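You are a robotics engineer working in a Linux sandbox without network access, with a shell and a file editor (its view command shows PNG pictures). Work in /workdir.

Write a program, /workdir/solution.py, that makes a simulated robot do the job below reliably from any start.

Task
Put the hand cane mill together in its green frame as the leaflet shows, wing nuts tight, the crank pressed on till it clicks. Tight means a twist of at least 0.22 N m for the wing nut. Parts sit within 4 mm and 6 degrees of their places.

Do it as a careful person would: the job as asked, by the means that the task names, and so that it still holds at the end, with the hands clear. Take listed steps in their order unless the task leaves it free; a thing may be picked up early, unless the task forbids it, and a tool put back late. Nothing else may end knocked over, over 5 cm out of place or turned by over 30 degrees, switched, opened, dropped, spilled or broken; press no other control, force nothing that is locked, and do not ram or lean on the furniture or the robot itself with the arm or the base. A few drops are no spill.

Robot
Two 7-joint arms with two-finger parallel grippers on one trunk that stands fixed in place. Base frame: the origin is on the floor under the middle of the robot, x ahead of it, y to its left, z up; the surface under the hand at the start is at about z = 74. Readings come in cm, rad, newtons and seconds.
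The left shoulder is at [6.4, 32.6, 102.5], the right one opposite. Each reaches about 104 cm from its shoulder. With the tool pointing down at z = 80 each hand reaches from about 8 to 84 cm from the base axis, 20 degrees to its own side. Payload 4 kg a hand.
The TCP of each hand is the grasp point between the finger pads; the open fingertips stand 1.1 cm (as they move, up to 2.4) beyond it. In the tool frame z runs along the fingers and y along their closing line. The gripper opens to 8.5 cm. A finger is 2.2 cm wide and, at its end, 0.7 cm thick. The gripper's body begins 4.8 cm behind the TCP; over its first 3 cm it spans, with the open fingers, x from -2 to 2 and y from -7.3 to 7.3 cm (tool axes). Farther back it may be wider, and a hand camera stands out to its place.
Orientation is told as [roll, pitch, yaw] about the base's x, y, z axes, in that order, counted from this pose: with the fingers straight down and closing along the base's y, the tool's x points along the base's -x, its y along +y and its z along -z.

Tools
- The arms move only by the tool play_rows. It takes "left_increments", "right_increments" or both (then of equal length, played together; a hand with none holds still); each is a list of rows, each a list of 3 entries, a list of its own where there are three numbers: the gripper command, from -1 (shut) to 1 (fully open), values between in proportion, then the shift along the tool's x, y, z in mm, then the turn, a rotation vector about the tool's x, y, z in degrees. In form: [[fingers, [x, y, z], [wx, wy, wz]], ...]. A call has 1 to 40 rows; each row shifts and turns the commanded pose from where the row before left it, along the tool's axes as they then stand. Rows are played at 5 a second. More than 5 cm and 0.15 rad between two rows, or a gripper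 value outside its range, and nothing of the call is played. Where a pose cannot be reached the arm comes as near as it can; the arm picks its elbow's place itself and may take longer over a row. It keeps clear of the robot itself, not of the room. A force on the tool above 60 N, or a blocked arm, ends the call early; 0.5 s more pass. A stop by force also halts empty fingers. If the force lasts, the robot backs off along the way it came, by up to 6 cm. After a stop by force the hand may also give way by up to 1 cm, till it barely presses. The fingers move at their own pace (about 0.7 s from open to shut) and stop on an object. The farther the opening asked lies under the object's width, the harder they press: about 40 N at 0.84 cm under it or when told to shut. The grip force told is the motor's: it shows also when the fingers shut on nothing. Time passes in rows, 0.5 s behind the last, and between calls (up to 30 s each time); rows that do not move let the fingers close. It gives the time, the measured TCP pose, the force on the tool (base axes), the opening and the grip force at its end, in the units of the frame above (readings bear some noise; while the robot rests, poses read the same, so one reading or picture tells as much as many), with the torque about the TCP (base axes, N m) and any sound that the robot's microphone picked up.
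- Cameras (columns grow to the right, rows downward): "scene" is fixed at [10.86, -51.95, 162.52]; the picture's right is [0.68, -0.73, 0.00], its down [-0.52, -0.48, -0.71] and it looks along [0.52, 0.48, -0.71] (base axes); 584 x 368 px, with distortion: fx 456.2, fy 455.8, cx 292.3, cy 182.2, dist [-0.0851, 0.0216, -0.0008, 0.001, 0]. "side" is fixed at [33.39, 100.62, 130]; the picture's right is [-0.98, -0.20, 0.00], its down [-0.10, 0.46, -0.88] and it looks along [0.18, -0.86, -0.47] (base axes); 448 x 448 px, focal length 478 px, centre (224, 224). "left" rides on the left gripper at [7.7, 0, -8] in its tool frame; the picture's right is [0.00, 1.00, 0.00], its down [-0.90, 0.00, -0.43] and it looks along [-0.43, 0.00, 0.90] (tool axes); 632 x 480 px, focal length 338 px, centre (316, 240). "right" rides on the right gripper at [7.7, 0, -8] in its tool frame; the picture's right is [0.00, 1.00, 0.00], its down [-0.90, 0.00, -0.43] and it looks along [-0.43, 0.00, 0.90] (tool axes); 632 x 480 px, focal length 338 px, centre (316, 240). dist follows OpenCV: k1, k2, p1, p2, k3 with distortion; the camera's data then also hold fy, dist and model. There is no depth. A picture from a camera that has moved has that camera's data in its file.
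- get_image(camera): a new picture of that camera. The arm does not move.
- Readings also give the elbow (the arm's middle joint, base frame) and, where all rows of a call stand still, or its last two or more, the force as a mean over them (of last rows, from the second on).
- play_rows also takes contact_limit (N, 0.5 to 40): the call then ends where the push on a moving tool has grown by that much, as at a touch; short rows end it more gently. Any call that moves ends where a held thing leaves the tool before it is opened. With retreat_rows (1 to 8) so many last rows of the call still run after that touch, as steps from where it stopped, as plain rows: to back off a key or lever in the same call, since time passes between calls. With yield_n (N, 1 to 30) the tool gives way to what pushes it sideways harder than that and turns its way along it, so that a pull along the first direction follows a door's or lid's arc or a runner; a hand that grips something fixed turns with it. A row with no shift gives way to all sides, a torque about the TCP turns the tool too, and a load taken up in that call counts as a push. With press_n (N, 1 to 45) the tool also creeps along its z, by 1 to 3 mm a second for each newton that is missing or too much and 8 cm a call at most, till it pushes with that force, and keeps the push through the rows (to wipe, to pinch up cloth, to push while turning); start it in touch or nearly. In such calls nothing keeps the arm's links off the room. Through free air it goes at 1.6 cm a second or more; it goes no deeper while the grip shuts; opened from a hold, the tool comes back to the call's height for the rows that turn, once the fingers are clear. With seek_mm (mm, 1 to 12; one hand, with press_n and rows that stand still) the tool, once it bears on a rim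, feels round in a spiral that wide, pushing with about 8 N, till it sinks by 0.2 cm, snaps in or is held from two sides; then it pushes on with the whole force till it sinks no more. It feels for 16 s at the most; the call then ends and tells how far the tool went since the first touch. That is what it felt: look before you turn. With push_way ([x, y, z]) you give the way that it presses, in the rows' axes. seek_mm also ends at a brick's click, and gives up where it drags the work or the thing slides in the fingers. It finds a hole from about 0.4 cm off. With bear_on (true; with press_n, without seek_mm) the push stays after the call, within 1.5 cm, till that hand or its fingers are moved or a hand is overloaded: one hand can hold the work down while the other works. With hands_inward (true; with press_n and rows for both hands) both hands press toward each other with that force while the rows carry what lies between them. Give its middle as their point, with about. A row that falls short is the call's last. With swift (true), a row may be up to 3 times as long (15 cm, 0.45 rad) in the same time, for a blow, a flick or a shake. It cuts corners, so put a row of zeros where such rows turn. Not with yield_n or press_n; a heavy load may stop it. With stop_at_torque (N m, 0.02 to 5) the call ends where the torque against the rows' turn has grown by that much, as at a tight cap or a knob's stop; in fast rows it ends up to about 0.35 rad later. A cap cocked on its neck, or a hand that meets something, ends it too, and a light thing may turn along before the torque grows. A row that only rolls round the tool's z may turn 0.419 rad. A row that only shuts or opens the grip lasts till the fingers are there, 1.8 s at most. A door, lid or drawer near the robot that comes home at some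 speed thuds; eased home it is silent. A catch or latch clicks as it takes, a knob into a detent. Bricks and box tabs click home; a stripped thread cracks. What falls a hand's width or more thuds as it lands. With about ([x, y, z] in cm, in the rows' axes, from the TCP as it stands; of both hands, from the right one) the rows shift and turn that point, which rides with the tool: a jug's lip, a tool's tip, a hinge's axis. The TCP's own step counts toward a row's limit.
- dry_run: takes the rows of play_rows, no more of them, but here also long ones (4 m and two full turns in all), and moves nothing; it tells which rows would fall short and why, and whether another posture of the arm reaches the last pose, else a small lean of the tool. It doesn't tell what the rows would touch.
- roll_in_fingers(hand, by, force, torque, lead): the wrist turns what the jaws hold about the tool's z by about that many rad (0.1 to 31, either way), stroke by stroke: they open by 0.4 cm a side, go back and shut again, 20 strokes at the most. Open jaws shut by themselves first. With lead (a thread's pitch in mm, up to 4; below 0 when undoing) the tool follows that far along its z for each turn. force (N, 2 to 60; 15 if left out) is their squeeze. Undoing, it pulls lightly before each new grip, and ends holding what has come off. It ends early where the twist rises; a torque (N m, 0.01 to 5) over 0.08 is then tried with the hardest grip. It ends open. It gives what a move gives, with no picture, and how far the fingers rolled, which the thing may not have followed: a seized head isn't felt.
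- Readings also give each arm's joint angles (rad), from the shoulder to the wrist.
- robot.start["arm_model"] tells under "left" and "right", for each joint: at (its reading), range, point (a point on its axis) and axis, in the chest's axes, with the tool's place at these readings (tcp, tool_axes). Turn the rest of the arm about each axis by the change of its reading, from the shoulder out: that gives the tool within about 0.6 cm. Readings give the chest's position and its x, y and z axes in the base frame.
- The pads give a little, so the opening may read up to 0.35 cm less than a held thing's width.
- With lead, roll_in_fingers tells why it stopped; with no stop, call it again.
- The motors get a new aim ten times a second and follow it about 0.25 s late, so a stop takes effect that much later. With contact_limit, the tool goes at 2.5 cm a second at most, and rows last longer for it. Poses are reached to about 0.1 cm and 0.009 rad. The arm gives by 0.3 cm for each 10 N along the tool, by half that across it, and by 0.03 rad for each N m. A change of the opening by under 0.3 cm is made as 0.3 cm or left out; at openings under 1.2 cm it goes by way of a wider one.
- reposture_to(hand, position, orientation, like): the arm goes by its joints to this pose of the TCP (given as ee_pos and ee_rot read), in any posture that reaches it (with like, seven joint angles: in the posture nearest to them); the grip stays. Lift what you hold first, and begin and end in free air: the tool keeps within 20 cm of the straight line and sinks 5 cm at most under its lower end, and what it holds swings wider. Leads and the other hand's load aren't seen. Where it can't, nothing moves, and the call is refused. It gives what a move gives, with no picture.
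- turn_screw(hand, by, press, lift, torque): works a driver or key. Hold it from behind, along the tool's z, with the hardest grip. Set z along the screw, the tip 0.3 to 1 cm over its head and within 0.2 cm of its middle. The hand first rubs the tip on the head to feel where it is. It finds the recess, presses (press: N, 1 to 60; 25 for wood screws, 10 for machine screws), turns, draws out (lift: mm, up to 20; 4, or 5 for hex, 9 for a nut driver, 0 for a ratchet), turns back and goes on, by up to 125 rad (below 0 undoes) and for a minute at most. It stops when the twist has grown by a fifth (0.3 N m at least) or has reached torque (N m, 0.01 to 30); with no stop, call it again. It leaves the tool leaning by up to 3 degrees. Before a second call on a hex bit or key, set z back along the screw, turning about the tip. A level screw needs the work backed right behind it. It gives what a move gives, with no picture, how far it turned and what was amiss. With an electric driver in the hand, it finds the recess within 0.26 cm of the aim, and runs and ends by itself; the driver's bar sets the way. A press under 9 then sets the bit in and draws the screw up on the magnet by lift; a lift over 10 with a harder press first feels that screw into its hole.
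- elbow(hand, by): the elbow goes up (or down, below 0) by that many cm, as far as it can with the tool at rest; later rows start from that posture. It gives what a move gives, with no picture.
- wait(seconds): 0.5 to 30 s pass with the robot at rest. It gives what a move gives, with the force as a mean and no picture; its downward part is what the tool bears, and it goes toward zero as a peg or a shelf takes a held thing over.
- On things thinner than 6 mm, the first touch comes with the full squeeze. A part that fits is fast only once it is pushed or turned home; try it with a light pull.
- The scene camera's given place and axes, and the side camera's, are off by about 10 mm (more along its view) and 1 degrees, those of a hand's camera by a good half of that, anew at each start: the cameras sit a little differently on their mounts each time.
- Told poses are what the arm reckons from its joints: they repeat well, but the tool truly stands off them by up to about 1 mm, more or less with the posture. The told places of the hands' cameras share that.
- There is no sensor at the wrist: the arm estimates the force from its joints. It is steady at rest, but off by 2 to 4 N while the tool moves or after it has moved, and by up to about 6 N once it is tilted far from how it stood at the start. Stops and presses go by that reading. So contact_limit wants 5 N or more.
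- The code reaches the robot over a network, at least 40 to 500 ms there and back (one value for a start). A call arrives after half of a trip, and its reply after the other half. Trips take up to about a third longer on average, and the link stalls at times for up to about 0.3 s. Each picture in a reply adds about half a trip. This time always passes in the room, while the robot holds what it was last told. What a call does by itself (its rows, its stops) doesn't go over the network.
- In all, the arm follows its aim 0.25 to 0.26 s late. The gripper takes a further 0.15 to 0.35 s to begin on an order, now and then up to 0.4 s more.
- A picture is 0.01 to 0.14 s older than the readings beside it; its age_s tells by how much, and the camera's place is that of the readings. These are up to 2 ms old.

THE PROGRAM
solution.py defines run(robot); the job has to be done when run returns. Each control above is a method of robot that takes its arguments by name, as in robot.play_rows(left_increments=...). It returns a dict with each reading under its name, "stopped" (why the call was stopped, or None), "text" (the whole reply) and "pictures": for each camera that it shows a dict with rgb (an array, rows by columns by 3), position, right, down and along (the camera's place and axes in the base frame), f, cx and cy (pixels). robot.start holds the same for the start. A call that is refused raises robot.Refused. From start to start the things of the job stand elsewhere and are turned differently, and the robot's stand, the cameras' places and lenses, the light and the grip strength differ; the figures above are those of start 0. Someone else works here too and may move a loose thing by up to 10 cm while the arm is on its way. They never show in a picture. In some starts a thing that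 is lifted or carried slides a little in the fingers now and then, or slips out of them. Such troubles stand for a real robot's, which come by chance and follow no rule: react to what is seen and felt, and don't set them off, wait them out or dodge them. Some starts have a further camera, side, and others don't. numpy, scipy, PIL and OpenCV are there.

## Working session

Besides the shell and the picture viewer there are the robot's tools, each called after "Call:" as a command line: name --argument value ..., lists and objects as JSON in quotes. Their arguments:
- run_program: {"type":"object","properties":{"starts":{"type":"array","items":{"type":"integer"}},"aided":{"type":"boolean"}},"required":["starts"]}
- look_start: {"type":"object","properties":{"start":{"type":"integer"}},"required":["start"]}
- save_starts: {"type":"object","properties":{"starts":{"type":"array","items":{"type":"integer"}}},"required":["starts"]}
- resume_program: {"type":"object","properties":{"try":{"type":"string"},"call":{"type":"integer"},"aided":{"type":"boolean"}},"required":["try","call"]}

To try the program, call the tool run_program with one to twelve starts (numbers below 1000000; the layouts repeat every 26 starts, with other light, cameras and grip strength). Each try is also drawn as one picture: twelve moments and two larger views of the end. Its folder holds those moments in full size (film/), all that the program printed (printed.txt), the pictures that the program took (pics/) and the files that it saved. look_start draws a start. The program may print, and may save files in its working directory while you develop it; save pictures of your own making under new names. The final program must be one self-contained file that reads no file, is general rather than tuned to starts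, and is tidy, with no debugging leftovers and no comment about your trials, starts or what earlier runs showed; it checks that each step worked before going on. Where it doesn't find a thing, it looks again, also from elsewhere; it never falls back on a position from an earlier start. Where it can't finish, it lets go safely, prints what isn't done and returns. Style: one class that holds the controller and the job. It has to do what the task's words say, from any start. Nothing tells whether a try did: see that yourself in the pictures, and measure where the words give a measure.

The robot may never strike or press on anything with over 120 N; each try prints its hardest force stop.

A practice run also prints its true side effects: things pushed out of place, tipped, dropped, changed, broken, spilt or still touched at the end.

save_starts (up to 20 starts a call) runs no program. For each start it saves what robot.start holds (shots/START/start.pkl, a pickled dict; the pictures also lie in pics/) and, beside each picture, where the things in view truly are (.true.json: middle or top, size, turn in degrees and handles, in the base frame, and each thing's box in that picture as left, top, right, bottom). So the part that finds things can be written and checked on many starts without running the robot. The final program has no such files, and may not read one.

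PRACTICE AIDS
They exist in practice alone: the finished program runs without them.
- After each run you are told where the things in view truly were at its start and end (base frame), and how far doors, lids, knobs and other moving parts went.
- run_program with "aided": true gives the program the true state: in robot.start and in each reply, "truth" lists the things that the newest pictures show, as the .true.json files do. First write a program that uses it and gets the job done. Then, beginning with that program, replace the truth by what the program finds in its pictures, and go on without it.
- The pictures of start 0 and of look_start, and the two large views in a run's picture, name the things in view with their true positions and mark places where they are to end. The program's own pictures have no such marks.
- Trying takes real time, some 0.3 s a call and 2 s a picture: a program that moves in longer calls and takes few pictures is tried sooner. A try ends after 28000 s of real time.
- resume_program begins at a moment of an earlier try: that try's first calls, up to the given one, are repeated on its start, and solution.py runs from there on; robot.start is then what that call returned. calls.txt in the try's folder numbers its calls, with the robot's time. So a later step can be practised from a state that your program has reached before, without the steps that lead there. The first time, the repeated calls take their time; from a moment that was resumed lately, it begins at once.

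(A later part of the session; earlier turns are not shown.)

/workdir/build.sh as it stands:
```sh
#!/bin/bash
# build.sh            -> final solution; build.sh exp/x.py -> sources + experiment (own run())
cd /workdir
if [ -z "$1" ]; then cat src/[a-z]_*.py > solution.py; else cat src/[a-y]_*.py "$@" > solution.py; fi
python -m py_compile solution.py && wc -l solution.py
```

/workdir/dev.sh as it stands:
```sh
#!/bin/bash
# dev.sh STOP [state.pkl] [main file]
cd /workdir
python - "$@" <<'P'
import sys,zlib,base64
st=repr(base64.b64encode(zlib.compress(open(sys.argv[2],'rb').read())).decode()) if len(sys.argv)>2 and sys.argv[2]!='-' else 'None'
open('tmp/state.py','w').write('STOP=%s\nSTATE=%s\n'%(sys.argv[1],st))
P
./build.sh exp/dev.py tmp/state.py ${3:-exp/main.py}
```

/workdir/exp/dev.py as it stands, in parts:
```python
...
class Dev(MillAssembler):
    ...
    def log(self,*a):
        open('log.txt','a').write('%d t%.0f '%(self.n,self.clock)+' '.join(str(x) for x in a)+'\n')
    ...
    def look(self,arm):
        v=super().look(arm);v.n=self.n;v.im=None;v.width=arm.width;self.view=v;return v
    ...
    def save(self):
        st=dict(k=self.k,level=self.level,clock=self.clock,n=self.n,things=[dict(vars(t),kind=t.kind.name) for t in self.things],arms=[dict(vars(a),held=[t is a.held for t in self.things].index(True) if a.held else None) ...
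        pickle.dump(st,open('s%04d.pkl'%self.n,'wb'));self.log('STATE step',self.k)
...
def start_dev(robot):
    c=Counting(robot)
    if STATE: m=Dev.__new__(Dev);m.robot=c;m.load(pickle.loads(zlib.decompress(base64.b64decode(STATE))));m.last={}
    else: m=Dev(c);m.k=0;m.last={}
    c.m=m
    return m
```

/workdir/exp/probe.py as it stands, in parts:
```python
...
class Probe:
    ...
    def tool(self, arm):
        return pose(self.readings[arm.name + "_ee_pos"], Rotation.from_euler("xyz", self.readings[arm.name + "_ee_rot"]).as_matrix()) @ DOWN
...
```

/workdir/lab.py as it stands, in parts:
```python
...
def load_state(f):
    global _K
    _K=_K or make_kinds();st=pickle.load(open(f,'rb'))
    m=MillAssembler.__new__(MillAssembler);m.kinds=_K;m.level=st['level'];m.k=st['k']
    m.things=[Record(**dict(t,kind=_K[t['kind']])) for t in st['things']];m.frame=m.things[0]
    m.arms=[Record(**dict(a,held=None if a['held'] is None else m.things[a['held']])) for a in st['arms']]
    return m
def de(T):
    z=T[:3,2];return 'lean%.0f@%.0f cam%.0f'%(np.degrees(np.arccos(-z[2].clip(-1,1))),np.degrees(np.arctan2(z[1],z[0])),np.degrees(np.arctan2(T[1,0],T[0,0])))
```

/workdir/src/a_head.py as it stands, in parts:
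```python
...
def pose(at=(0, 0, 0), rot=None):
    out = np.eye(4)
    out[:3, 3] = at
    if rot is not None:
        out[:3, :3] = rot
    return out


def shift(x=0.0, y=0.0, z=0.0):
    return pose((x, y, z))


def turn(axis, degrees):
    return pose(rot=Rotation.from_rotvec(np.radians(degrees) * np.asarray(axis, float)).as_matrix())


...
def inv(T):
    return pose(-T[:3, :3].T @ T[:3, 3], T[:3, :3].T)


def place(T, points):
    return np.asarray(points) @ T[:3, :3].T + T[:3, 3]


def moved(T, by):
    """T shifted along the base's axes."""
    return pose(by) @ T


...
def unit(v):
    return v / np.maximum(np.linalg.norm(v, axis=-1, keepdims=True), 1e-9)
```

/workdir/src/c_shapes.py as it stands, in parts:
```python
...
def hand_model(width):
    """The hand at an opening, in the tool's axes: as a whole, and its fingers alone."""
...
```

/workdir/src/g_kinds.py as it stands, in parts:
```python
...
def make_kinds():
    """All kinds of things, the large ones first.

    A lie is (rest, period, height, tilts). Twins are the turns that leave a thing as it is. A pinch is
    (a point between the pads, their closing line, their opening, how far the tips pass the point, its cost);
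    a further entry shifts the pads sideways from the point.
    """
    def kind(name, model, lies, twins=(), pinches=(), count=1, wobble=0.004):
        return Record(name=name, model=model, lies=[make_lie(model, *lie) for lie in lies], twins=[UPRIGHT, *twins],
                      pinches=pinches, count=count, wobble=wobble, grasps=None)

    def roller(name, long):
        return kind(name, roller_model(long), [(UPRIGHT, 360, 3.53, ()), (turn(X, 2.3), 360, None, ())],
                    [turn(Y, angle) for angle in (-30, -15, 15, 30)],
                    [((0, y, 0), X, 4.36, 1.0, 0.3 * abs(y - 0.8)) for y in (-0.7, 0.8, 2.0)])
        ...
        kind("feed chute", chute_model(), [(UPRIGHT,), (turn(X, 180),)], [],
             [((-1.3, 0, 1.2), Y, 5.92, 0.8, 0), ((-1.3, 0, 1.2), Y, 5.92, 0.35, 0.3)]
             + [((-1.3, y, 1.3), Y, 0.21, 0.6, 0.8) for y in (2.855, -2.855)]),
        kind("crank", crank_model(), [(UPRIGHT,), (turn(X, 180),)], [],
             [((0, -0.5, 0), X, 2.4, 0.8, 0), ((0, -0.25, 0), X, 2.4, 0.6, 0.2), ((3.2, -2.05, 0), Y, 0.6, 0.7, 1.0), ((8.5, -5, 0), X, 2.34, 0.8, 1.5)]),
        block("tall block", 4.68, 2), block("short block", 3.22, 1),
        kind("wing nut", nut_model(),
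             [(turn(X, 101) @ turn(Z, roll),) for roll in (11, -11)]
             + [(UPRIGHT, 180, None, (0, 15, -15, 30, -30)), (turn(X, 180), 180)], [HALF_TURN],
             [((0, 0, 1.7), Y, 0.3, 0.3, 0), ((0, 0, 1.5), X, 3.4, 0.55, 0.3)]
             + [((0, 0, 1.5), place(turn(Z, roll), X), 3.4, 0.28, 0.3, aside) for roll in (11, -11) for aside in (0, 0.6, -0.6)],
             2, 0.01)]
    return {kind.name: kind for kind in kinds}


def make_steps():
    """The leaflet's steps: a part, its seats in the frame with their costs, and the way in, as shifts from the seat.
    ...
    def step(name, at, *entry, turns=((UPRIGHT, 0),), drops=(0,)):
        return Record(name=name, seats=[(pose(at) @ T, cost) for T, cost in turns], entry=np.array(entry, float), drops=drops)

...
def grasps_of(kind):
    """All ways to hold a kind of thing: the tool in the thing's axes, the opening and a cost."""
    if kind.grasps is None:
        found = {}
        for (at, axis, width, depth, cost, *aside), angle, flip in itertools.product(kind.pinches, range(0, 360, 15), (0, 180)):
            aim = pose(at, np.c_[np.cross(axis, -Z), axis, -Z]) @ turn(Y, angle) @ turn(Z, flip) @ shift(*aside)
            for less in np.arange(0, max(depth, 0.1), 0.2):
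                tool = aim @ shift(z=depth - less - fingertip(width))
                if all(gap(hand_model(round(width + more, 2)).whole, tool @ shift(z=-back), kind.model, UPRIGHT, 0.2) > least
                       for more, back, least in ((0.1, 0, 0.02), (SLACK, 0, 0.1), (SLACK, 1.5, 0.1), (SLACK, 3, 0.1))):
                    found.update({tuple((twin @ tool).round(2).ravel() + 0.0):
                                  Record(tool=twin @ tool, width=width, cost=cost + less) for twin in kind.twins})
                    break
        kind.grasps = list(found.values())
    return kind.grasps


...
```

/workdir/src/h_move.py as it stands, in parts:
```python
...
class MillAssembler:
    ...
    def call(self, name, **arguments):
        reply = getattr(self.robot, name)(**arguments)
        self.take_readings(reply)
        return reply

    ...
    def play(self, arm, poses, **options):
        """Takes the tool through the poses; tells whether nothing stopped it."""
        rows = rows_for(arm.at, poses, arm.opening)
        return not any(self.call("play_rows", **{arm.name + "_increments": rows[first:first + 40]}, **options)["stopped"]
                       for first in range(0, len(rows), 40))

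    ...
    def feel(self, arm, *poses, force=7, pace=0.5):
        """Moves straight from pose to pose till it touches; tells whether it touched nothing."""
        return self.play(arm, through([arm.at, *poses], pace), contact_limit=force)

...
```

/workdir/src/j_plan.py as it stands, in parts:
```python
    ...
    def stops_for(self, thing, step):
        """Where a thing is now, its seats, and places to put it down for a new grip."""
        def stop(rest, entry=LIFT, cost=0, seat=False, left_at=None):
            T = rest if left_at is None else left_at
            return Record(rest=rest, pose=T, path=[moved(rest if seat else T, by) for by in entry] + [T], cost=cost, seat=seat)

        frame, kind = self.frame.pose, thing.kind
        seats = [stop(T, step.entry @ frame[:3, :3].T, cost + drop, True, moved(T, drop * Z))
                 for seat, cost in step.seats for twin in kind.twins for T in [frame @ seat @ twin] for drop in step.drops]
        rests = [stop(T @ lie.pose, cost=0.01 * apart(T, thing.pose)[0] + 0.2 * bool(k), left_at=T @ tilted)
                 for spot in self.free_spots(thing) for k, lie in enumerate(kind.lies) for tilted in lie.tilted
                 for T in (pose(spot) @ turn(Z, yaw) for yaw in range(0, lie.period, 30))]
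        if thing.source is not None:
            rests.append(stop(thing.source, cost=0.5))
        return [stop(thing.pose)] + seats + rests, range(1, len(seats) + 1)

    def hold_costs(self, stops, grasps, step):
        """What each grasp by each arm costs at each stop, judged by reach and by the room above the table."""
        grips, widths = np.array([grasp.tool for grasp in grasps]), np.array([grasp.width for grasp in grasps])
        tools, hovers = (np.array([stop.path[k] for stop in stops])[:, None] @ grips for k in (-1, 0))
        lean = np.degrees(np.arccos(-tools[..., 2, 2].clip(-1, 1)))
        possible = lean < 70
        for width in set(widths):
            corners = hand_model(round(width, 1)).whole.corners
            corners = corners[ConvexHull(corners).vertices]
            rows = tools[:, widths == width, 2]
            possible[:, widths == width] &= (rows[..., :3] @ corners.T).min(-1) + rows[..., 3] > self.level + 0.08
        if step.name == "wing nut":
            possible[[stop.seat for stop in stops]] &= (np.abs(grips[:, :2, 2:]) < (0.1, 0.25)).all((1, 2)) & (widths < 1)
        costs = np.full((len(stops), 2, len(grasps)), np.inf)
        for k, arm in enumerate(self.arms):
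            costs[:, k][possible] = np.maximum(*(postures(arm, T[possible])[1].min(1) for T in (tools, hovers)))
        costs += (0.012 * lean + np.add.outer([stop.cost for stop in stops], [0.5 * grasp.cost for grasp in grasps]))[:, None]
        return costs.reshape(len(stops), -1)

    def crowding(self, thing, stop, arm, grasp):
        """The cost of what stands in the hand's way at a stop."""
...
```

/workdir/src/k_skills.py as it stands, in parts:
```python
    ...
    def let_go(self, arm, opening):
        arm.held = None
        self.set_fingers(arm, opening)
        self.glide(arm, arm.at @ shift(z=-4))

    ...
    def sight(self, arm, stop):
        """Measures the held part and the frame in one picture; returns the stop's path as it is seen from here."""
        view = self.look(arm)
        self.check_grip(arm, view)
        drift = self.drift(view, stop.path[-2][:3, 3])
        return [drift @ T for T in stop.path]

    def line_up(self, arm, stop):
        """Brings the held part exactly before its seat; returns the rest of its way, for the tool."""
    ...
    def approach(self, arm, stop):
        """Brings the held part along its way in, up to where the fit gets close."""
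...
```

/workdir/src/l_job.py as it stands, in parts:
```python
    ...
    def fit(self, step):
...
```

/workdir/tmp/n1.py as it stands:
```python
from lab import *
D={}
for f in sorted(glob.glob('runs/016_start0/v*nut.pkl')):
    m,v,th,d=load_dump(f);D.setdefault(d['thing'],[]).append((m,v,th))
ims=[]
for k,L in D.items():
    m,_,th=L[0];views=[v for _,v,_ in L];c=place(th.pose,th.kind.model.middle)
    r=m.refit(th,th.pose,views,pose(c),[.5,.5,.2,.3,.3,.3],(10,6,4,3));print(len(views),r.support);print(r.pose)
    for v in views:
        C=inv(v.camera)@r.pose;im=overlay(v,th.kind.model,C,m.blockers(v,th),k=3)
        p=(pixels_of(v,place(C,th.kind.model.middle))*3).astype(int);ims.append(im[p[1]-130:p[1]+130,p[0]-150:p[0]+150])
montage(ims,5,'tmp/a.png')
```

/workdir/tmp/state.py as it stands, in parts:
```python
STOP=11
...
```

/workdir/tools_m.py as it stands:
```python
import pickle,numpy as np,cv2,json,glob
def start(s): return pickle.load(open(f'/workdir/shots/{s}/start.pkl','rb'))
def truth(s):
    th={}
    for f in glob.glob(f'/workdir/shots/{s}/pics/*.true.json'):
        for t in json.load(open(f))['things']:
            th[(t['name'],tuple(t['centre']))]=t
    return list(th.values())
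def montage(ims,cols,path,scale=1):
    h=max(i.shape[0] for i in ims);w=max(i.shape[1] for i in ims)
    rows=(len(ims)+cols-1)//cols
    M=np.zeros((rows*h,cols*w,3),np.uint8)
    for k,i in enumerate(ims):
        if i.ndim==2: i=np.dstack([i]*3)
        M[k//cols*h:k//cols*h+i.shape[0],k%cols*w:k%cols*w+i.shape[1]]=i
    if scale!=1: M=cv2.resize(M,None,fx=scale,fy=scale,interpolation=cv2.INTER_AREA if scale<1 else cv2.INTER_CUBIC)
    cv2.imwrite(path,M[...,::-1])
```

```bash
cd /workdir && cat src/d_see.py src/e_find.py; cat exp/dev.py exp/main.py exp/n1.py tmp/p1.py lab.py
```

```text
# ---------------------------------------------------------------- pictures

MODEL_ERROR, EDGE_RUN = 0.03, 2.5   # how far a model's edge may be off, and how much of it counts as one measurement


def make_view(rgb, focal, centre, **more):
    """A hand camera's picture with the strength and the direction of its edges."""
    level = cv2.GaussianBlur(np.log(rgb.astype(np.float32) + 40), (0, 0), 0.7)
    dx, dy = (cv2.Scharr(level, -1, *order, scale=1 / 32) for order in ((1, 0), (0, 1)))
    field = np.dstack([(dx * dx - dy * dy).mean(2), (2 * dx * dy).mean(2)])
    strength = np.linalg.norm(field, axis=2) ** 0.5
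    return Record(rgb=rgb, focal=focal, centre=np.array(centre) - 0.5, size=np.array(rgb.shape[1::-1]),
                  edges=field / (strength[..., None] + 1e-6),
                  floor=max(2.0 * float(np.percentile(strength, 35)), 0.005), **more)


def pixels_of(view, points):
    """Where points in the camera's axes show."""
    return points[..., :2] / np.maximum(points[..., 2:], 0.5) * view.focal + view.centre


def in_picture(view, points, border=3):
    pixels = pixels_of(view, points)
    return ((pixels > border) & (pixels < view.size - 1 - border)).all(-1) & (points[..., 2] > 1)


def edge_peaks(view, pixels, normals, reach, count=4):
    """Offsets and weights of the strongest edges that cross each normal within reach."""
    if not len(pixels):
        return np.zeros((2, 0, count))
    offsets = np.arange(-reach - 1, reach + 1.01, 0.5)
    grid = (pixels[:, None] + offsets[:, None] * normals[:, None]).astype(np.float32)
    along = np.c_[-normals[:, 1], normals[:, 0]].astype(np.float32)[:, None]
    field = sum(cv2.remap(view.edges, grid + k * along, None, cv2.INTER_CUBIC) for k in (-1, 0, 1)) / 3
    double = np.c_[normals[:, 0] ** 2 - normals[:, 1] ** 2, 2 * normals[:, 0] * normals[:, 1]]
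    profile = np.einsum("nsk,nk->ns", field, double)
    before, here, after = profile[:, :-2], profile[:, 1:-1], profile[:, 2:]
    aligned = here > 0.75 * np.linalg.norm(field, axis=2)[:, 1:-1]
    height = np.where((here > before) & (here >= after) & (here > view.floor) & aligned, here, 0)
    exact = offsets[1:-1] + 0.25 * (after - before) / np.maximum(2 * here - before - after, 1e-6)
    nearby = cv2.dilate(height, np.ones((1, 11)))
    weight = height / (height + 2.5 * view.floor) * (height / (nearby + 1e-6))
    best = np.argsort(-weight, axis=1)[:, :count]
    return np.take_along_axis(exact, best, 1).clip(-99, 99), np.take_along_axis(weight, best, 1)


def sight_of(view, model, T, blockers, reach):
    """The edges of a model at the pose T in the camera, paired with edges of the picture near them."""
    seen = visible(model, inv(T)[:3, 3])
    points = place(T, model.points[seen])
    keep = in_picture(view, points)
    for other, S, grow in blockers:
        back = inv(S)
        keep[keep] = ~hides(other, place(back, points[keep]), back[:3, 3], grow)
    seen, points = seen[keep], points[keep]
    start = pixels_of(view, points)
    steps = pixels_of(view, points + model.steps[seen] @ T[:3, :3].T) - start
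    normals = unit(np.c_[-steps[:, 1], steps[:, 0]])
    offsets, weights = edge_peaks(view, start, normals, reach)
    return Record(view=view, points=model.points[seen], start=start, normals=normals, offsets=offsets,
                  weights=weights, length=np.linalg.norm(steps, axis=1))


def misses(sight, points, spread):
    """Each point's distance from its edge, and how much it counts."""
    gaps = ((pixels_of(sight.view, points) - sight.start) * sight.normals).sum(1)[:, None] - sight.offsets
    likely = sight.weights * np.exp(-0.5 * (gaps / spread) ** 2)
    total = likely.sum(1)
    return (likely * gaps).sum(1) / (total + 1e-9), total / (total + 0.25)


def fit_edges(scene, sigmas, reaches=(10, 5, 3), start=None):
    """Finds the unknowns that lay the models' edges onto those of the pictures.

    scene(x) lists (view, model, its pose in the camera, blockers); sigmas tell how far from zero each
    unknown may be. Returns the unknowns, and for each entry the matched and the visible edge length.
    """
    sigmas = np.asarray(sigmas, float)
    x = np.zeros(len(sigmas)) if start is None else np.array(start, float)
    for reach in reaches:
        entries = scene(x)
        sights = [sight_of(*entry, reach) for entry in entries]
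        poses = np.array([entry[2] for entry in entries])
        rates = np.array([[entry[2] for entry in scene(x + 1e-5 * e)] for e in np.eye(len(x))])
        rates, origin = (rates - poses)[:, :, :3] / 1e-5, x
        for spread in np.geomspace(0.6 * reach, 0.22 * reach, 6):
            normal, pull = np.diag(sigmas ** -2), x / sigmas ** 2
            for k, sight in enumerate(sights):
                extended = np.c_[sight.points, np.ones(len(sight.points))]
                points = extended @ (poses[k, :3] + np.tensordot(x - origin, rates[:, k], 1)).T
                miss, trust = misses(sight, points, spread)
                scale = sight.view.focal / points[:, 2]
                flat = sight.normals * scale[:, None]
                slopes = np.c_[flat, -(flat * points[:, :2]).sum(1) / points[:, 2]]
                jacobian = (slopes[:, :, None] * extended[:, None]).reshape(-1, 12) @ rates[:, k].reshape(-1, 12).T
                variance = 0.25 * max(spread, 0.7) ** 2 + (MODEL_ERROR * scale) ** 2
                weighted = jacobian.T * (trust * sight.length / (EDGE_RUN * scale * variance))
                normal, pull = normal + weighted @ jacobian, pull + weighted @ miss
            x = x - 1.3 * np.linalg.solve(normal, pull)
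    support = [(sight.length @ np.minimum(1.3 * misses(sight, place(entry[2], sight.points), 0.9)[1], 1),
                sight.length.sum()) for sight, entry in zip(sights, scene(x))]
    return x, np.array(support)


# ---------------------------------------------------------------- searching the table

BINS, SAMPLES = 8, 56


def silhouette(view, model, T):
    """Which pixels a model at the pose T in the camera covers."""
    mask = np.zeros(view.size[::-1], np.uint8)
    for solid in model.solids:
        points = place(T, solid)
        if points[:, 2].max() > 1:
            cv2.fillConvexPoly(mask, cv2.convexHull(pixels_of(view, points).round().astype(np.int32)), 1)
    return mask


def grown(image, radius):
    return cv2.dilate(image, cv2.getStructuringElement(cv2.MORPH_ELLIPSE, (2 * radius + 1, 2 * radius + 1)))


def responses(view, covered, radius):
    """For each direction and pixel, how surely an edge lies near; nothing where the picture is covered."""
    strength = np.linalg.norm(view.edges, axis=2)
    maps = np.zeros((BINS, view.size[1] + 2, view.size[0] + 2), np.float32)
    for k, angle in enumerate(np.arange(BINS) * 2 * np.pi / BINS):
        along = view.edges @ np.float32([np.cos(angle), np.sin(angle)])
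        sure = (along - view.floor).clip(0) / (np.abs(along) + 2 * view.floor) * (along > 0.8 * strength) * ~covered
        near = cv2.GaussianBlur(grown(sure, radius - 1), (0, 0), 0.5 * radius)
        maps[k, 1:-1, 1:-1] = (near - 0.6 * cv2.blur(near, (8 * radius, 8 * radius)) - 0.12) * ~covered
    return maps


def outline_table(model, rest):
    """Edge points and their directions as seen from each height and side, for a model lying at rest."""
    table = np.zeros((7, 24, 2, SAMPLES, 3), np.float32)
    for slope, side in np.ndindex(table.shape[:2]):
        way = place(turn(Z, 15 * side) @ turn(Y, 11 * slope + 4), Z)
        seen = visible(model, place(inv(rest), 35 * way + place(rest, model.middle)))
        steps = model.steps[seen] @ rest[:3, :3].T
        run = np.cumsum(np.linalg.norm(np.cross(steps, way), axis=1))
        picks = np.searchsorted(run, (np.arange(SAMPLES) + 0.5) / SAMPLES * run[-1])
        table[slope, side] = place(rest, model.points[seen[picks]]), steps[picks]
    return table


def match_outlines(view, maps, table, spots, yaws, height):
    """How well the outlines match at each spot (they lie close together) and yaw (degrees)."""
    back = inv(view.camera).astype(np.float32)
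    middle = spots.mean(0)
    way = unit(view.camera[:3, 3] - middle - height * Z)
    slope = int(np.clip(round((np.degrees(np.arccos(way[2])) - 4) / 11), 0, 6))
    sides = np.round((np.degrees(np.arctan2(way[1], way[0])) - yaws) / 15).astype(int) % 24
    turned = back[:3, :3] @ Rotation.from_euler("z", yaws[:, None], degrees=True).as_matrix().astype(np.float32)
    points, steps = np.moveaxis(table[slope, sides] @ turned.transpose(0, 2, 1)[:, None], 1, 0)
    here = points + place(back, middle)
    du, dv = np.moveaxis(pixels_of(view, here + steps) - pixels_of(view, here), -1, 0)
    bins = np.round(np.arctan2(-du, dv) * BINS / np.pi).astype(np.int32) % BINS
    x, y, z = (points[..., k] + place(back, spots.astype(np.float32))[:, k, None, None] for k in range(3))
    scale = np.float32(view.focal) / z.clip(0.5)
    u, v = ((w * scale + np.float32(centre + 1.5)).clip(0, size + 1).astype(np.int32)
            for w, centre, size in zip((x, y), view.centre, view.size))
    return maps.ravel().take((bins * maps.shape[1] + v) * maps.shape[2] + u).mean(2)


def search(views, covers, kind, lie, low, high, level, count=5):
    """The likeliest poses of a kind of thing in one of its lies, between two corners of the table."""
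    step = float(np.clip(kind.model.radius / 7, 0.4, 1.2))
    yaws = np.linspace(0, lie.period, int(np.radians(lie.period) * kind.model.radius / step) + 1, endpoint=False)
    if lie.table is None:
        lie.table = outline_table(kind.model, lie.pose)
    height = place(lie.pose, kind.model.middle)[2]
    middle = np.r_[(np.array(low) + high) / 2, level]
    maps, busy = [], []
    for view, covered in zip(views, covers):
        scale = view.focal / max(min(np.linalg.norm(view.camera[:3, 3] - middle), 38), 15)
        maps.append(responses(view, covered, max(round(0.55 * step * scale), 2)))
        busy.append(grown(np.uint8(maps[-1].max(0)[1:-1, 1:-1] > 0.2), round(0.5 * kind.model.radius * scale)) > 0)
    found = []
    for x, y in itertools.product(*(np.arange(a, b, 8 * step) for a, b in zip(low, high))):
        spots = box(x + step * np.arange(8), y + step * np.arange(8), (level,))
        votes, seeing = np.zeros(len(spots)), []
        for k, view in enumerate(views):
            points = place(inv(view.camera), spots + height * Z)
            u, v = pixels_of(view, points).astype(int).clip(0, view.size - 1).T
            seen = in_picture(view, points) & ~covers[k][v, u]
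            votes += seen * np.where(busy[k][v, u], 1, -2)
            seeing += [k] * int(seen.any())
        spots = spots[votes > 0]
        if len(spots):
            scores = sum(match_outlines(views[k], maps[k], lie.table, spots, yaws, height) for k in seeing)
            for _ in range(2):
                i, j = np.unravel_index(scores.argmax(), scores.shape)
                found.append((scores[i, j] / len(seeing) ** 0.6, pose(spots[i]) @ turn(Z, yaws[j]) @ lie.pose))
                scores[:, np.abs((yaws - yaws[j] + lie.period / 2) % lie.period - lie.period / 2) < 25] = -9
    best = []
    for _, T in sorted(found, key=lambda entry: -entry[0]):
        if len(best) < count and all(d > 2.5 * step or a > 20 for d, a in (apart(T, other) for other in best)):
            best.append(T)
    return best


import pickle,time,base64,zlib,traceback
np.set_printoptions(precision=2,suppress=True,linewidth=190)
class Dev(MillAssembler):
    clicked=False;n=0;clock=0;tag='';pic=0
    def log(self,*a):
        open('log.txt','a').write('%d t%.0f '%(self.n,self.clock)+' '.join(str(x) for x in a)+'\n')
    def call(self,name,**k):
        r=super().call(name,**k);self.n+=1;self.clock=r.get('clock',self.clock);self.last=r
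        if name=='get_image': self.pic=self.n
        elif name=='play_rows':
            h='left' if 'left_increments' in k else 'right'
            if r['stopped'] or len(k)>1 or abs(k[h+'_increments'][0][2][2]-4)<1e-3: self.log('  rows',len(k[h+'_increments']),{a:b for a,b in k.items() if 'incr' not in a},r[h+'_ee_pos'],'F',r[h+'_wrist_force'],'T',r[h+'_wrist_torque'][2],'w',r[h+'_gripper_width'],(r['stopped'] or '')[:110])
            extra=[x for x in r if not x.startswith(('left_','right_','chest','clock','text','stopped','pictures','truth')) and 'joints allow' not in x]
            if extra: self.log('  extra',{x:r[x] for x in extra})
        else: self.log(' ',name,r['stopped'])
        return r
    def follow_route(self,arm,target):
        t=time.process_time();c=self.clock;ok=super().follow_route(arm,target)
        self.log(' route',arm.name,ok,target[:3,3],'err',np.round(apart(arm.at,target),2),'cpu%.1f %.0fs'%(time.process_time()-t,self.clock-c),np.array(self.last.get(arm.name+'_joint angles',0)));return ok
    def look(self,arm):
        v=super().look(arm);v.n=self.n;v.im=None;v.width=arm.width;self.view=v;return v
    def draw(self,v,thing,T):
        if v.im is None: v.im=cv2.resize(v.rgb,None,fx=1.5,fy=1.5,interpolation=cv2.INTER_CUBIC)
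        C=inv(v.camera)@T;s=sight_of(v,thing.kind.model,C,self.blockers(v,thing),3);m=misses(s,place(C,s.points),0.9)[1]
        for p,w in zip(s.start,m): cv2.circle(v.im,tuple(np.round((p+.5)*1.5-.5).astype(int)),1,(0,255,255) if w>.4 else (255,0,0),-1)
        cv2.imwrite('o%04d.jpg'%v.n,v.im[...,::-1])
        return (s.length@np.minimum(1.3*m,1))/(s.length.sum()+60),s.length.sum()
    def dump(self,v,what,thing,T):
        pickle.dump(dict(what=what,rgb=v.rgb,f=v.focal,c=v.centre+.5,tool=v.tool,camera=v.camera,widths=[a.width for a in self.arms],width=v.width,thing=[t is thing for t in self.things].index(True),before=T,after=thing.pose,things=[(t.kind.name,t.pose) for t in self.things]),open('v%04d_%s.pkl'%(v.n,what),'wb'))
    def check_place(self,thing,views,*a,**k):
        T=thing.pose;ok=super().check_place(thing,views,*a,**k);d=untwist(inv(T)@thing.pose);self.dump(views[-1],'place',thing,T)
        self.log(' place',thing.kind.name,ok,'q%.2f L%.0f'%self.draw(views[-1],thing,thing.pose),place(thing.pose,thing.kind.model.middle),'d',d[:3],np.degrees(d[3:]));return ok
    def check_grip(self,arm,v):
        G=arm.grip.tool;th=arm.held;T=th.pose
        try: super().check_grip(arm,v)
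        finally:
            d=untwist(shift(z=-1.5)@inv(arm.grip.tool)@G@shift(z=1.5));self.dump(v,'grip',th,T)
            self.log(' grip',th.kind.name,'q%.2f L%.0f'%self.draw(v,th,th.pose),'d',d[:3],np.degrees(d[3:]),'w',arm.width)
    def drift(self,v,near):
        D=self.D=super().drift(v,near);self.log(' drift q%.2f L%.0f'%self.draw(v,self.frame,D@self.frame.pose),place(D,near)-near,np.degrees(untwist(D)[3:]));return D
    def sight(self,arm,stop):
        p=super().sight(arm,stop);d=arm.held.pose@inv(p[-1])
        self.log(' off seat',arm.held.pose[:3,3]-p[-1][:3,3],np.degrees(untwist(d)[3:]));return p
    def sits(self,arm,thing,seat):
        ok=super().sits(arm,thing,seat);self.dump(self.view,'sits',thing,seat);self.log('SITS',thing.kind.name,ok,'q%.2f L%.0f'%self.draw(self.view,thing,self.D@thing.pose),thing.pose[:3,3]-seat[:3,3],np.degrees(untwist(thing.pose@inv(seat))[3:]));return ok
    def measure_nut(self,arm,nut,near,seat):
        T=super().measure_nut(arm,nut,near,seat);self.dump(self.view,'nut',nut,near);self.log(' nut','q%.2f L%.0f'%self.draw(self.view,nut,self.D@nut.pose),nut.pose[:3,3]-seat[:3,3],'vs hand',T[:3,3]-near[:3,3]);return T
    def tighten(self,arm):
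        ok=super().tighten(arm);self.log(' tighten',ok,arm.torque[2],arm.idle_twist,arm.width);return ok
    def plan(self,thing,step):
        t=time.process_time();leg=super().plan(thing,step)
        def de(T):
            z=T[:3,2];return 'lean%.0f@%.0f cam%.0f'%(np.degrees(np.arccos(-z[2].clip(-1,1))),np.degrees(np.arctan2(z[1],z[0])),np.degrees(np.arctan2(T[1,0],T[0,0])))
        self.log('PLAN',thing.kind.name,leg.arm.name,'held' if leg.arm.held else '','w%.1f cost%.1f legs%d'%(leg.grasp.width,leg.cost,leg.legs),de(thing.pose@leg.grasp.tool),'->',de(leg.stop.pose@leg.grasp.tool),leg.stop.pose[:3,3],'cpu%.1f'%(time.process_time()-t));return leg
    def calibrate(self,arm,views):
        super().calibrate(arm,views);x=untwist(inv(MOUNT)@arm.mount);self.log('CAL',arm.name,x[:3],np.degrees(x[3:]),self.frame.pose[:3,3],np.degrees(untwist(self.frame.pose)[5]).round(2))
    def survey(self):
        super().survey()
        self.log('SURVEY',[(t.kind.name,place(t.pose,t.kind.model.middle)[:2].round(1).tolist()) for t in self.things])
    def recover(self,thing,trouble):
        self.log('TROUBLE',trouble);super().recover(thing,trouble)
    def advance(self,thing,step):
        self.save();return super().advance(thing,step)
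    def save(self):
        st=dict(k=self.k,level=self.level,clock=self.clock,n=self.n,things=[dict(vars(t),kind=t.kind.name) for t in self.things],arms=[dict(vars(a),held=[t is a.held for t in self.things].index(True) if a.held else None) for a in self.arms])
        pickle.dump(st,open('s%04d.pkl'%self.n,'wb'));self.log('STATE step',self.k)
    def load(self,st):
        self.kinds=make_kinds();self.level=st['level'];self.k=st['k'];self.n=st['n'];self.clock=st['clock']
        self.things=[Record(**dict(t,kind=self.kinds[t['kind']])) for t in st['things']];self.frame=self.things[0]
        self.arms=[Record(**dict(a,held=None if a['held'] is None else self.things[a['held']])) for a in st['arms']]
class Counting:
    def __init__(s,robot): s.r=robot;s.start=robot.start;s.Refused=robot.Refused
    def __getattr__(s,n): return getattr(s.r,n)
    def dry_run(s,**k):
        r=s.r.dry_run(**k);s.m.n+=1
        if 'short' in r['text']: s.m.log('  dry',r['text'][:200])
        return r
def start_dev(robot):
    c=Counting(robot)
    if STATE: m=Dev.__new__(Dev);m.robot=c;m.load(pickle.loads(zlib.decompress(base64.b64decode(STATE))));m.last={}
    else: m=Dev(c);m.k=0;m.last={}
    c.m=m
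    return m
def run(robot):
    m=start_dev(robot)
    try:
        if not STATE: m.survey()
        for k,step in list(enumerate(make_steps()))[m.k:STOP]:
            m.k=k;m.fit(step)
        m.k=STOP;m.save()
    except Exception:
        m.log(traceback.format_exc());print(traceback.format_exc()[-500:])
    print('k',m.k,'n',m.n)
def run(robot):
    m=start_dev(robot);steps=make_steps()
    class Stop(Exception): pass
    def nut(arm,stop):
        m.approach(arm,stop)
        before,home=m.line_up(arm,stop)
        m.save()
        m.feel(arm,before,moved(home,0.3*Z),force=6,pace=0.2)
        m.sight(arm,stop)
        m.log(m.last.get('text','')[:10])
        r=m.call('wait',seconds=0.5);m.log(r['text'])
        m.save()
        raise Stop
    m.insert=nut
    for th in [t for t in m.things if t.kind.name=='wing nut']:
        l=max(th.kind.lies,key=lambda l:l.pose[2,:3]@th.pose[2,:3]);Y_=th.pose@inv(l.pose);th.pose=shift(*Y_[:2,3],m.level)@turn(Z,np.degrees(np.arctan2(Y_[1,0],Y_[0,0])))@l.pose
    try:
        m.k=10;m.fit(steps[10])
    except Stop: pass
    except Exception:
        m.log(traceback.format_exc());print(traceback.format_exc()[-500:])
    print('k',m.k,'n',m.n)
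from lab import *
m=load_state('runs/014_start0/s0277.pkl');steps=make_steps()
for th in [t for t in m.things if t.kind.name=='wing nut']:
    l=max(th.kind.lies,key=lambda l:l.pose[2,:3]@th.pose[2,:3]);c=place(th.pose,th.kind.model.middle)
    Y_=th.pose@inv(l.pose);th.pose=shift(*Y_[:2,3],m.level)@turn(Z,np.degrees(np.arctan2(Y_[1,0],Y_[0,0])))@l.pose
    t=time.time();leg=m.plan(th,steps[10]);print(leg.arm.name,leg.cost,leg.legs,de(th.pose@leg.grasp.tool),de(leg.stop.pose@leg.grasp.tool),leg.stop.pose[:3,3],time.time()-t,len(grasps_of(th.kind)))
T0=shift(60,-30,74)@th.kind.lies[0].pose
for gr in grasps_of(th.kind):
    T=T0@gr.tool;cl=(place(T,hand_model(3.4).whole.corners)[:,2].min()-74).round(2)
    if -T[2,2]>.4 and abs(T[2,1])<.05 and T[0,1]>0 and cl>-.2: print(de(T),round(gr.cost,2),gr.tool[:3,3],cl,place(inv(gr.tool),(0,0,1.5)))
import pickle,sys,glob,time
exec(compile(''.join(open(f).read() for f in sorted(glob.glob('/workdir/src/[a-y]_*.py'))),'src','exec'))
from tools_m import montage
np.set_printoptions(precision=3,suppress=True,linewidth=170)
def overlay(view,model,T,blockers=(),k=1,im=None,col=None):
    s=sight_of(view,model,T,blockers,3)
    if im is None: im=cv2.resize(view.rgb,None,fx=k,fy=k,interpolation=cv2.INTER_CUBIC)
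    m=misses(s,place(T,s.points),0.9)[1]
    for p,w in zip(s.start,m): cv2.circle(im,tuple(np.round((p+.5)*k-.5).astype(int)),1 if k>1 else 0,col or ((0,255,255) if w>.4 else (255,0,0)),-1)
    return im
def campose(p): return pose(p['position'],Rotation.from_matrix(np.array([p['right'],p['down'],p['along']]).T).as_matrix())
_K=None
def load_dump(f):
    global _K
    _K=_K or make_kinds();d=pickle.load(open(f,'rb'))
    m=MillAssembler.__new__(MillAssembler);m.kinds=_K;m.level=74.
    m.things=[Record(kind=_K[n],pose=T) for n,T in d['things']];m.frame=m.things[0]
    w=d.get('width',min(d['widths']))
    v=make_view(d['rgb'],d['f'],d['c'],tool=d['tool'],camera=d['camera'],fingers=hand_model(round(max(w,0),1)).fingers)
    return m,v,m.things[d['thing']],d
def load_state(f):
    global _K
    _K=_K or make_kinds();st=pickle.load(open(f,'rb'))
    m=MillAssembler.__new__(MillAssembler);m.kinds=_K;m.level=st['level'];m.k=st['k']
    m.things=[Record(**dict(t,kind=_K[t['kind']])) for t in st['things']];m.frame=m.things[0]
    m.arms=[Record(**dict(a,held=None if a['held'] is None else m.things[a['held']])) for a in st['arms']]
    return m
def de(T):
    z=T[:3,2];return 'lean%.0f@%.0f cam%.0f'%(np.degrees(np.arccos(-z[2].clip(-1,1))),np.degrees(np.arctan2(z[1],z[0])),np.degrees(np.arctan2(T[1,0],T[0,0])))
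```

```bash
cd /workdir; cat > tmp/p2.py <<'E'
from lab import *
K=make_kinds();k=K['wing nut'];G=grasps_of(k)
import collections
print(collections.Counter((g.width,round(g.cost,2)) for g in G))
for g in G:
    if g.width<1 and abs(g.tool[2,2])>.9: print(g.tool[:3,3],g.tool[:3,2],g.cost)
E
python -c "exec(open('tmp/p2.py').read())"
```

```text
Counter({(3.4, np.float64(0.3)): 336, (0.3, np.float64(0.0)): 6, (0.3, np.float64(0.2)): 4})
[0.    0.    3.835] [ 0.  0. -1.] 0.0
[0.    0.    3.835] [ 0.  0. -1.] 0.0
[ 0.552 -0.     3.762] [-0.259  0.    -0.966] 0.0
[-0.552  0.     3.762] [ 0.259  0.    -0.966] 0.0
[ 0.552 -0.     3.762] [-0.259  0.    -0.966] 0.0
[-0.552  0.     3.762] [ 0.259  0.    -0.966] 0.0
```

View /workdir/start0/pics/000_scene.png

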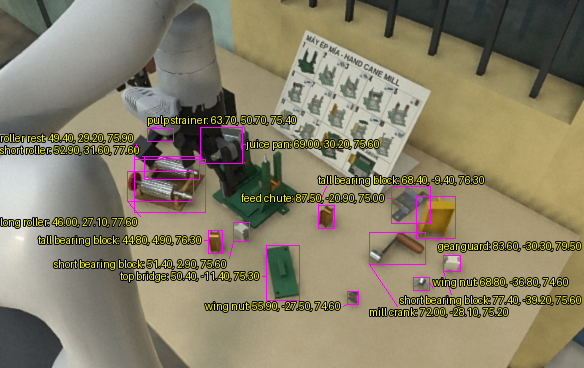

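```bash
cd /workdir && cat > tmp/p2.py <<'E'
from lab import *
m=load_state('runs/014_start0/s0277.pkl');steps=make_steps();step=steps[10]
th=[t for t in m.things if t.kind.name=='wing nut'][0]
l=max(th.kind.lies,key=lambda l:l.pose[2,:3]@th.pose[2,:3])
Y_=th.pose@inv(l.pose);th.pose=shift(*Y_[:2,3],m.level)@turn(Z,np.degrees(np.arctan2(Y_[1,0],Y_[0,0])))@l.pose
stops,ends=m.stops_for(th,step);G=grasps_of(th.kind);holds=list(itertools.product(m.arms,G))
c=m.hold_costs(stops,G,step)
print(c.shape,[np.isfinite(c[k]).sum() for k in [0,*ends]])
for e in ends:
    for h in np.flatnonzero(np.isfinite(c[e])): print(e,holds[h][0].name,holds[h][1].width,c[e,h],m.crowding(th,stops[e],*holds[h]))
for h in np.flatnonzero(np.isfinite(c[0])): print(holds[h][0].name,holds[h][1].width,de(th.pose@holds[h][1].tool),c[0,h].round(2),m.crowding(th,stops[0],*holds[h]), np.isfinite(c[3:,h]).sum())
E
python -c "exec(open('tmp/p2.py').read())" | head -60
```

```text
(303, 692) [np.int64(12), np.int64(2), np.int64(2)]
1 left 0.3 1.2974791785127817 0.04409776193890196
1 left 0.3 0.9691084728115984 0.04409776193890196
2 left 0.3 0.9691084728115984 0.04409776193890196
2 left 0.3 1.2974791785127817 0.04409776193890196
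left 3.4 lean19@-59 cam-59 0.67 0.981986542295291 42
left 3.4 lean19@-59 cam121 1.55 0.981986542295291 42
right 3.4 lean4@-59 cam-59 0.44 0.6831651914300418 48
right 3.4 lean4@-59 cam121 0.44 0.6831651914300418 48
right 3.4 lean11@121 cam121 0.41 0.7304414643077746 48
right 3.4 lean4@-59 cam-59 0.44 0.5671152509652927 48
right 3.4 lean4@-59 cam121 0.45 0.8376354858337307 48
right 3.4 lean19@-59 cam-59 0.77 0.981986542295291 48
right 3.4 lean11@121 cam-59 0.41 0.7304414643077746 48
right 3.4 lean4@-59 cam-59 0.45 0.8376354858337307 48
right 3.4 lean4@-59 cam121 0.44 0.5671152509652927 48
right 3.4 lean19@-59 cam121 0.76 0.981986542295291 48
```

```bash
cd /workdir && cat >> tmp/p2.py <<'E'
print()
for h in np.flatnonzero(np.isfinite(c[0])):
    g=holds[h][1]
    print(holds[h][0].name,de(th.pose@g.tool),'rel %.0f'%np.degrees(np.arccos(-g.tool[2,2])),place(inv(g.tool),(0,0,1.5)),end=' ')
    for tl in th.kind.lies[2].tilted:
        T=tl@g.tool;print('%.0f/%.2f'%(np.degrees(np.arccos(-T[2,2])),place(T,hand_model(3.4).whole.corners)[:,2].min()),end=' ')
    print()
E
python -c "exec(open('tmp/p2.py').read())" | tail -12
```

```text
left lean19@-59 cam-59 rel 120 [-0.6    0.     2.058] 120/-22.21 105/-13.67 135/-29.05 90/-4.20 149/-33.90 
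left lean19@-59 cam121 rel 120 [0.6   0.    2.058] 120/-22.21 105/-13.67 135/-29.05 90/-7.58 149/-33.90 
right lean4@-59 cam-59 rel 105 [0.    0.    2.058] 105/-14.15 90/-4.63 120/-22.52 76/-1.35 134/-29.35 
right lean4@-59 cam121 rel 105 [ 0.    -0.     2.058] 105/-14.15 90/-8.15 120/-22.52 76/-5.30 134/-29.35 
right lean11@121 cam121 rel 90 [-0.6   -0.     2.058] 90/-8.80 75/-5.85 105/-14.51 61/-2.49 119/-22.92 
right lean4@-59 cam-59 rel 105 [-0.6   -0.     2.058] 105/-13.57 90/-4.03 120/-22.00 76/-0.77 134/-28.93 
right lean4@-59 cam121 rel 105 [-0.6   -0.     2.058] 105/-14.73 90/-8.75 120/-23.04 76/-5.87 134/-29.78 
right lean19@-59 cam-59 rel 120 [-0.6    0.     2.058] 120/-22.21 105/-13.67 135/-29.05 90/-4.20 149/-33.90 
right lean11@121 cam-59 rel 90 [0.6   0.    2.058] 90/-5.11 75/-1.88 105/-14.51 61/-0.12 119/-22.92 
right lean4@-59 cam-59 rel 105 [0.6   0.    2.058] 105/-14.73 90/-5.23 120/-23.04 76/-1.93 134/-29.78 
right lean4@-59 cam121 rel 105 [0.6   0.    2.058] 105/-13.57 90/-7.55 120/-22.00 76/-4.72 134/-28.93 
right lean19@-59 cam121 rel 120 [0.6   0.    2.058] 120/-22.21 105/-13.67 135/-29.05 90/-7.58 149/-33.90 
```

```bash
cd /workdir && python - <<'E'
import re
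s=open('src/g_kinds.py').read()
s=s.replace("""    (a point between the pads, their closing line, their opening, how far the tips pass the point, its cost);
    a further entry shifts the pads sideways from the point.
""","""    (a point between the pads, their closing line, their opening, how far the tips pass the point, its cost);
    the hand may stand at any multiple of the swing about that line.
""")
s=s.replace("count=1, wobble=0.004):","count=1, wobble=0.004, swing=15):").replace("wobble=wobble, grasps=None)","wobble=wobble, swing=swing, grasps=None)")
s=s.replace("(0, 15, -15, 30, -30)), (turn(X, 180), 180)]","(0, 35, -35)), (turn(X, 180), 180)]")
s=s.replace("""             [((0, 0, 1.7), Y, 0.3, 0.3, 0), ((0, 0, 1.5), X, 3.4, 0.55, 0.3)]
             + [((0, 0, 1.5), place(turn(Z, roll), X), 3.4, 0.28, 0.3, aside) for roll in (11, -11) for aside in (0, 0.6, -0.6)],
             2, 0.01)]""","""             [((0, 0, 1.7), Y, 0.3, 0.3, 0)] + [((0, 0, 1.5), place(turn(Z, roll), X), 3.4, 0.32, 0.3) for roll in (11, -11)],
             2, 0.01, 5)]""")
s=s.replace("for (at, axis, width, depth, cost, *aside), angle, flip in itertools.product(kind.pinches, range(0, 360, 15), (0, 180)):","for (at, axis, width, depth, cost), angle, flip in itertools.product(kind.pinches, range(0, 360, kind.swing), (0, 180)):")
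s=s.replace(" @ turn(Z, flip) @ shift(*aside)"," @ turn(Z, flip)")
open('src/g_kinds.py','w').write(s)
s=open('src/j_plan.py').read()
s=s.replace("(np.abs(grips[:, :2, 2:]) < (0.1, 0.25)).all((1, 2)) & (widths < 1)","(grips[:, 2, 2] < -0.999) & (widths < 1)")
open('src/j_plan.py','w').write(s)
E
python -c "exec(open('tmp/p2.py').read())" | tail -12; python -c "exec(open('tmp/p1.py').read())" | head -3; ls runs/014_start4/s*.pkl | tail -2
```

```text
right 3.4 lean6@121 cam121 0.39 1.0142650107246414 48
right 3.4 lean1@121 cam-59 0.37 0.6325499540422084 70
right 3.4 lean1@121 cam121 0.37 0.6325499540422084 48
right 3.4 lean4@-59 cam-59 0.45 0.8293058845510151 48
right 3.4 lean4@-59 cam121 0.45 0.8293058845510151 48

right lean6@121 cam-59 rel 95 [ 0.    -0.     2.018] 95/-7.80 61/0.34 129/-27.20 
right lean6@121 cam121 rel 95 [-0.     0.     2.018] 95/-9.34 61/-2.03 129/-27.20 
right lean1@121 cam-59 rel 100 [-0.    -0.     2.018] 100/-11.02 66/0.32 134/-29.31 
right lean1@121 cam121 rel 100 [ 0.    -0.     2.018] 100/-11.02 66/-3.17 134/-29.31 
right lean4@-59 cam-59 rel 105 [0.    0.    2.018] 105/-14.14 71/-0.43 139/-31.17 
right lean4@-59 cam121 rel 105 [ 0.    -0.     2.018] 105/-14.14 71/-4.27 139/-31.17 
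right 10.623484153805698 2 lean1@121 cam-59 lean66@72 cam56 [ 46.841 -15.276  74.505] 0.7278532981872559 318
right 11.605264893562326 2 lean1@17 cam-163 lean66@-42 cam-26 [43.724  9.159 74.505] 0.3781445026397705 318
lean21@90 cam90 0.3 [0.379 1.951 1.85 ] -0.14 [0.    0.    2.018]
runs/014_start4/s0287.pkl
runs/014_start4/s0299.pkl
```

```bash
cd /workdir && python - <<'E'
s=open('src/j_plan.py').read()
s=s.replace("""        seats = [stop(T, step.entry @ frame[:3, :3].T, cost + drop, True, moved(T, drop * Z))
""","""        entry = step.entry @ frame[:3, :3].T
        seats = [stop(T, entry, cost + drop, True, moved(T, drop * unit(entry[-1])))
""")
open('src/j_plan.py','w').write(s)
E
cat > exp/n2.py <<'E'
def run(robot):
    m=start_dev(robot);steps=make_steps()
    class Stop(Exception): pass
    for th in [t for t in m.things if t.kind.name=='wing nut' and not t.fitted and not any(a.held is t for a in m.arms)]:
        l=max(th.kind.lies,key=lambda l:l.pose[2,:3]@th.pose[2,:3]);Y_=th.pose@inv(l.pose);th.pose=shift(*Y_[:2,3],m.level)@turn(Z,np.degrees(np.arctan2(Y_[1,0],Y_[0,0])))@l.pose
    for a in m.arms: a.idle_twist=0
    def crank(arm,stop):
        m.approach(arm,stop)
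        before,home=m.line_up(arm,stop)
        m.save()
        m.feel(arm,before,moved(home,0.1*Y),force=8,pace=0.3)
        m.sight(arm,stop)
        m.save()
        way=(arm.at[:3,:3].T@Y).tolist()
        for f in (10,20,32):
            m.play(arm,[arm.at]*8,press_n=f,push_way=way);m.log(m.last['text'][:60],m.clicked)
            m.sight(arm,stop)
            if m.clicked: break
        m.save()
        m.feel(arm,moved(arm.at,-0.4*Y),force=6,pace=0.1)
        m.sight(arm,stop)
        m.let_go(arm,4)
        m.look(arm)
        m.call('wait',seconds=3)
        m.look(arm)
        raise Stop
    try:
        for k in range(max(m.k,10),STOP):
            m.k=k
            if k==13: m.insert=crank
            m.fit(steps[k])
    except Stop: pass
    except Exception:
        m.log(traceback.format_exc());print(traceback.format_exc()[-500:])
    print('k',m.k,'n',m.n)
E
./dev.sh 14 runs/014_start0/s0277.pkl exp/n2.py
```

```text
1449 solution.py
```

Call:
resume_program --try "014_start0" --call 277

```text
start 0: the program ran to its end; ended at 856 s after 206 calls; force stops 0; side effects: none; picture: runs/022_start0/film.png
truly, at the start (base frame, cm): juice pan middle [69.0, 30.2, 75.6], turned -62.0 degrees; pulp strainer middle [63.7, 50.7, 75.4], turned -47.0 degrees; short roller middle [52.9, 31.6, 77.6], turned -157.0 degrees; long roller middle [46.0, 27.1, 77.6], turned -157.0 degrees; tall bearing block middle [44.8, 4.9, 76.3], turned -50.0 degrees; short bearing block middle [51.4, 2.9, 75.6], turned -178.0 degrees; tall bearing block middle [68.4, -9.4, 76.3], turned -86.0 degrees; short bearing block middle [77.4, -39.2, 75.6], turned 34.0 degrees; gear guard middle [83.6, -30.3, 79.5], turned -138.0 degrees; top bridge middle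 [50.4, -11.4, 75.3], turned 53.0 degrees; feed chute middle [87.5, -20.9, 75.0], turned 174.0 degrees; wing nut middle [68.8, -36.8, 74.6], turned -76.0 degrees; wing nut middle [55.9, -27.5, 74.6], turned 33.0 degrees; mill crank middle [72.0, -28.1, 75.2], turned 1.0 degrees; roller rest middle [49.4, 29.2, 75.9], turned -67.0 degrees
truly, at the end (base frame, cm): juice pan middle [62.8, 10.0, 76.6], turned -90.0 degrees; pulp strainer middle [62.8, 9.9, 78.6], turned -90.0 degrees; short roller middle [64.0, 10.8, 82.5], turned -180.0 degrees; long roller middle [64.0, 9.5, 87.1], turned 180.0 degrees; tall bearing block middle [64.0, 4.4, 84.8], turned -90.0 degrees; short bearing block middle [64.0, 4.4, 88.8], turned 90.0 degrees; gear guard middle [64.0, 19.1, 84.7], turned -90.0 degrees; top bridge middle [64.1, 10.1, 91.8], turned -90.0 degrees; feed chute middle [87.5, -20.9, 75.0], turned 174.0 degrees; wing nut middle [62.1, 4.4, 92.3], turned -42.0 degrees; wing nut middle [65.9, 15.6, 92.3], turned 141.0 degrees; mill crank middle [72.0, -28.1, 75.2], turned 1.0 degrees; leaflet middle [94.6, 6.1, 87.3], turned -93.0 degrees; roller rest middle [49.5, 29.2, 75.9], turned -67.0 degrees
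trying again: no grip takes the feed chute to its place
trying again: no grip takes the feed chute to its place
Traceback (most recent call last):
  File "solution.py", line 1445, in run
    m.fit(steps[k])
    ~~~~~^^^^^^^^^^
  File "solution.py", line 1315, in fit
    raise LookupError(f"the {step.name} isn't in its place")
LookupError: the feed chute isn't in its place

k 12 n 483
```

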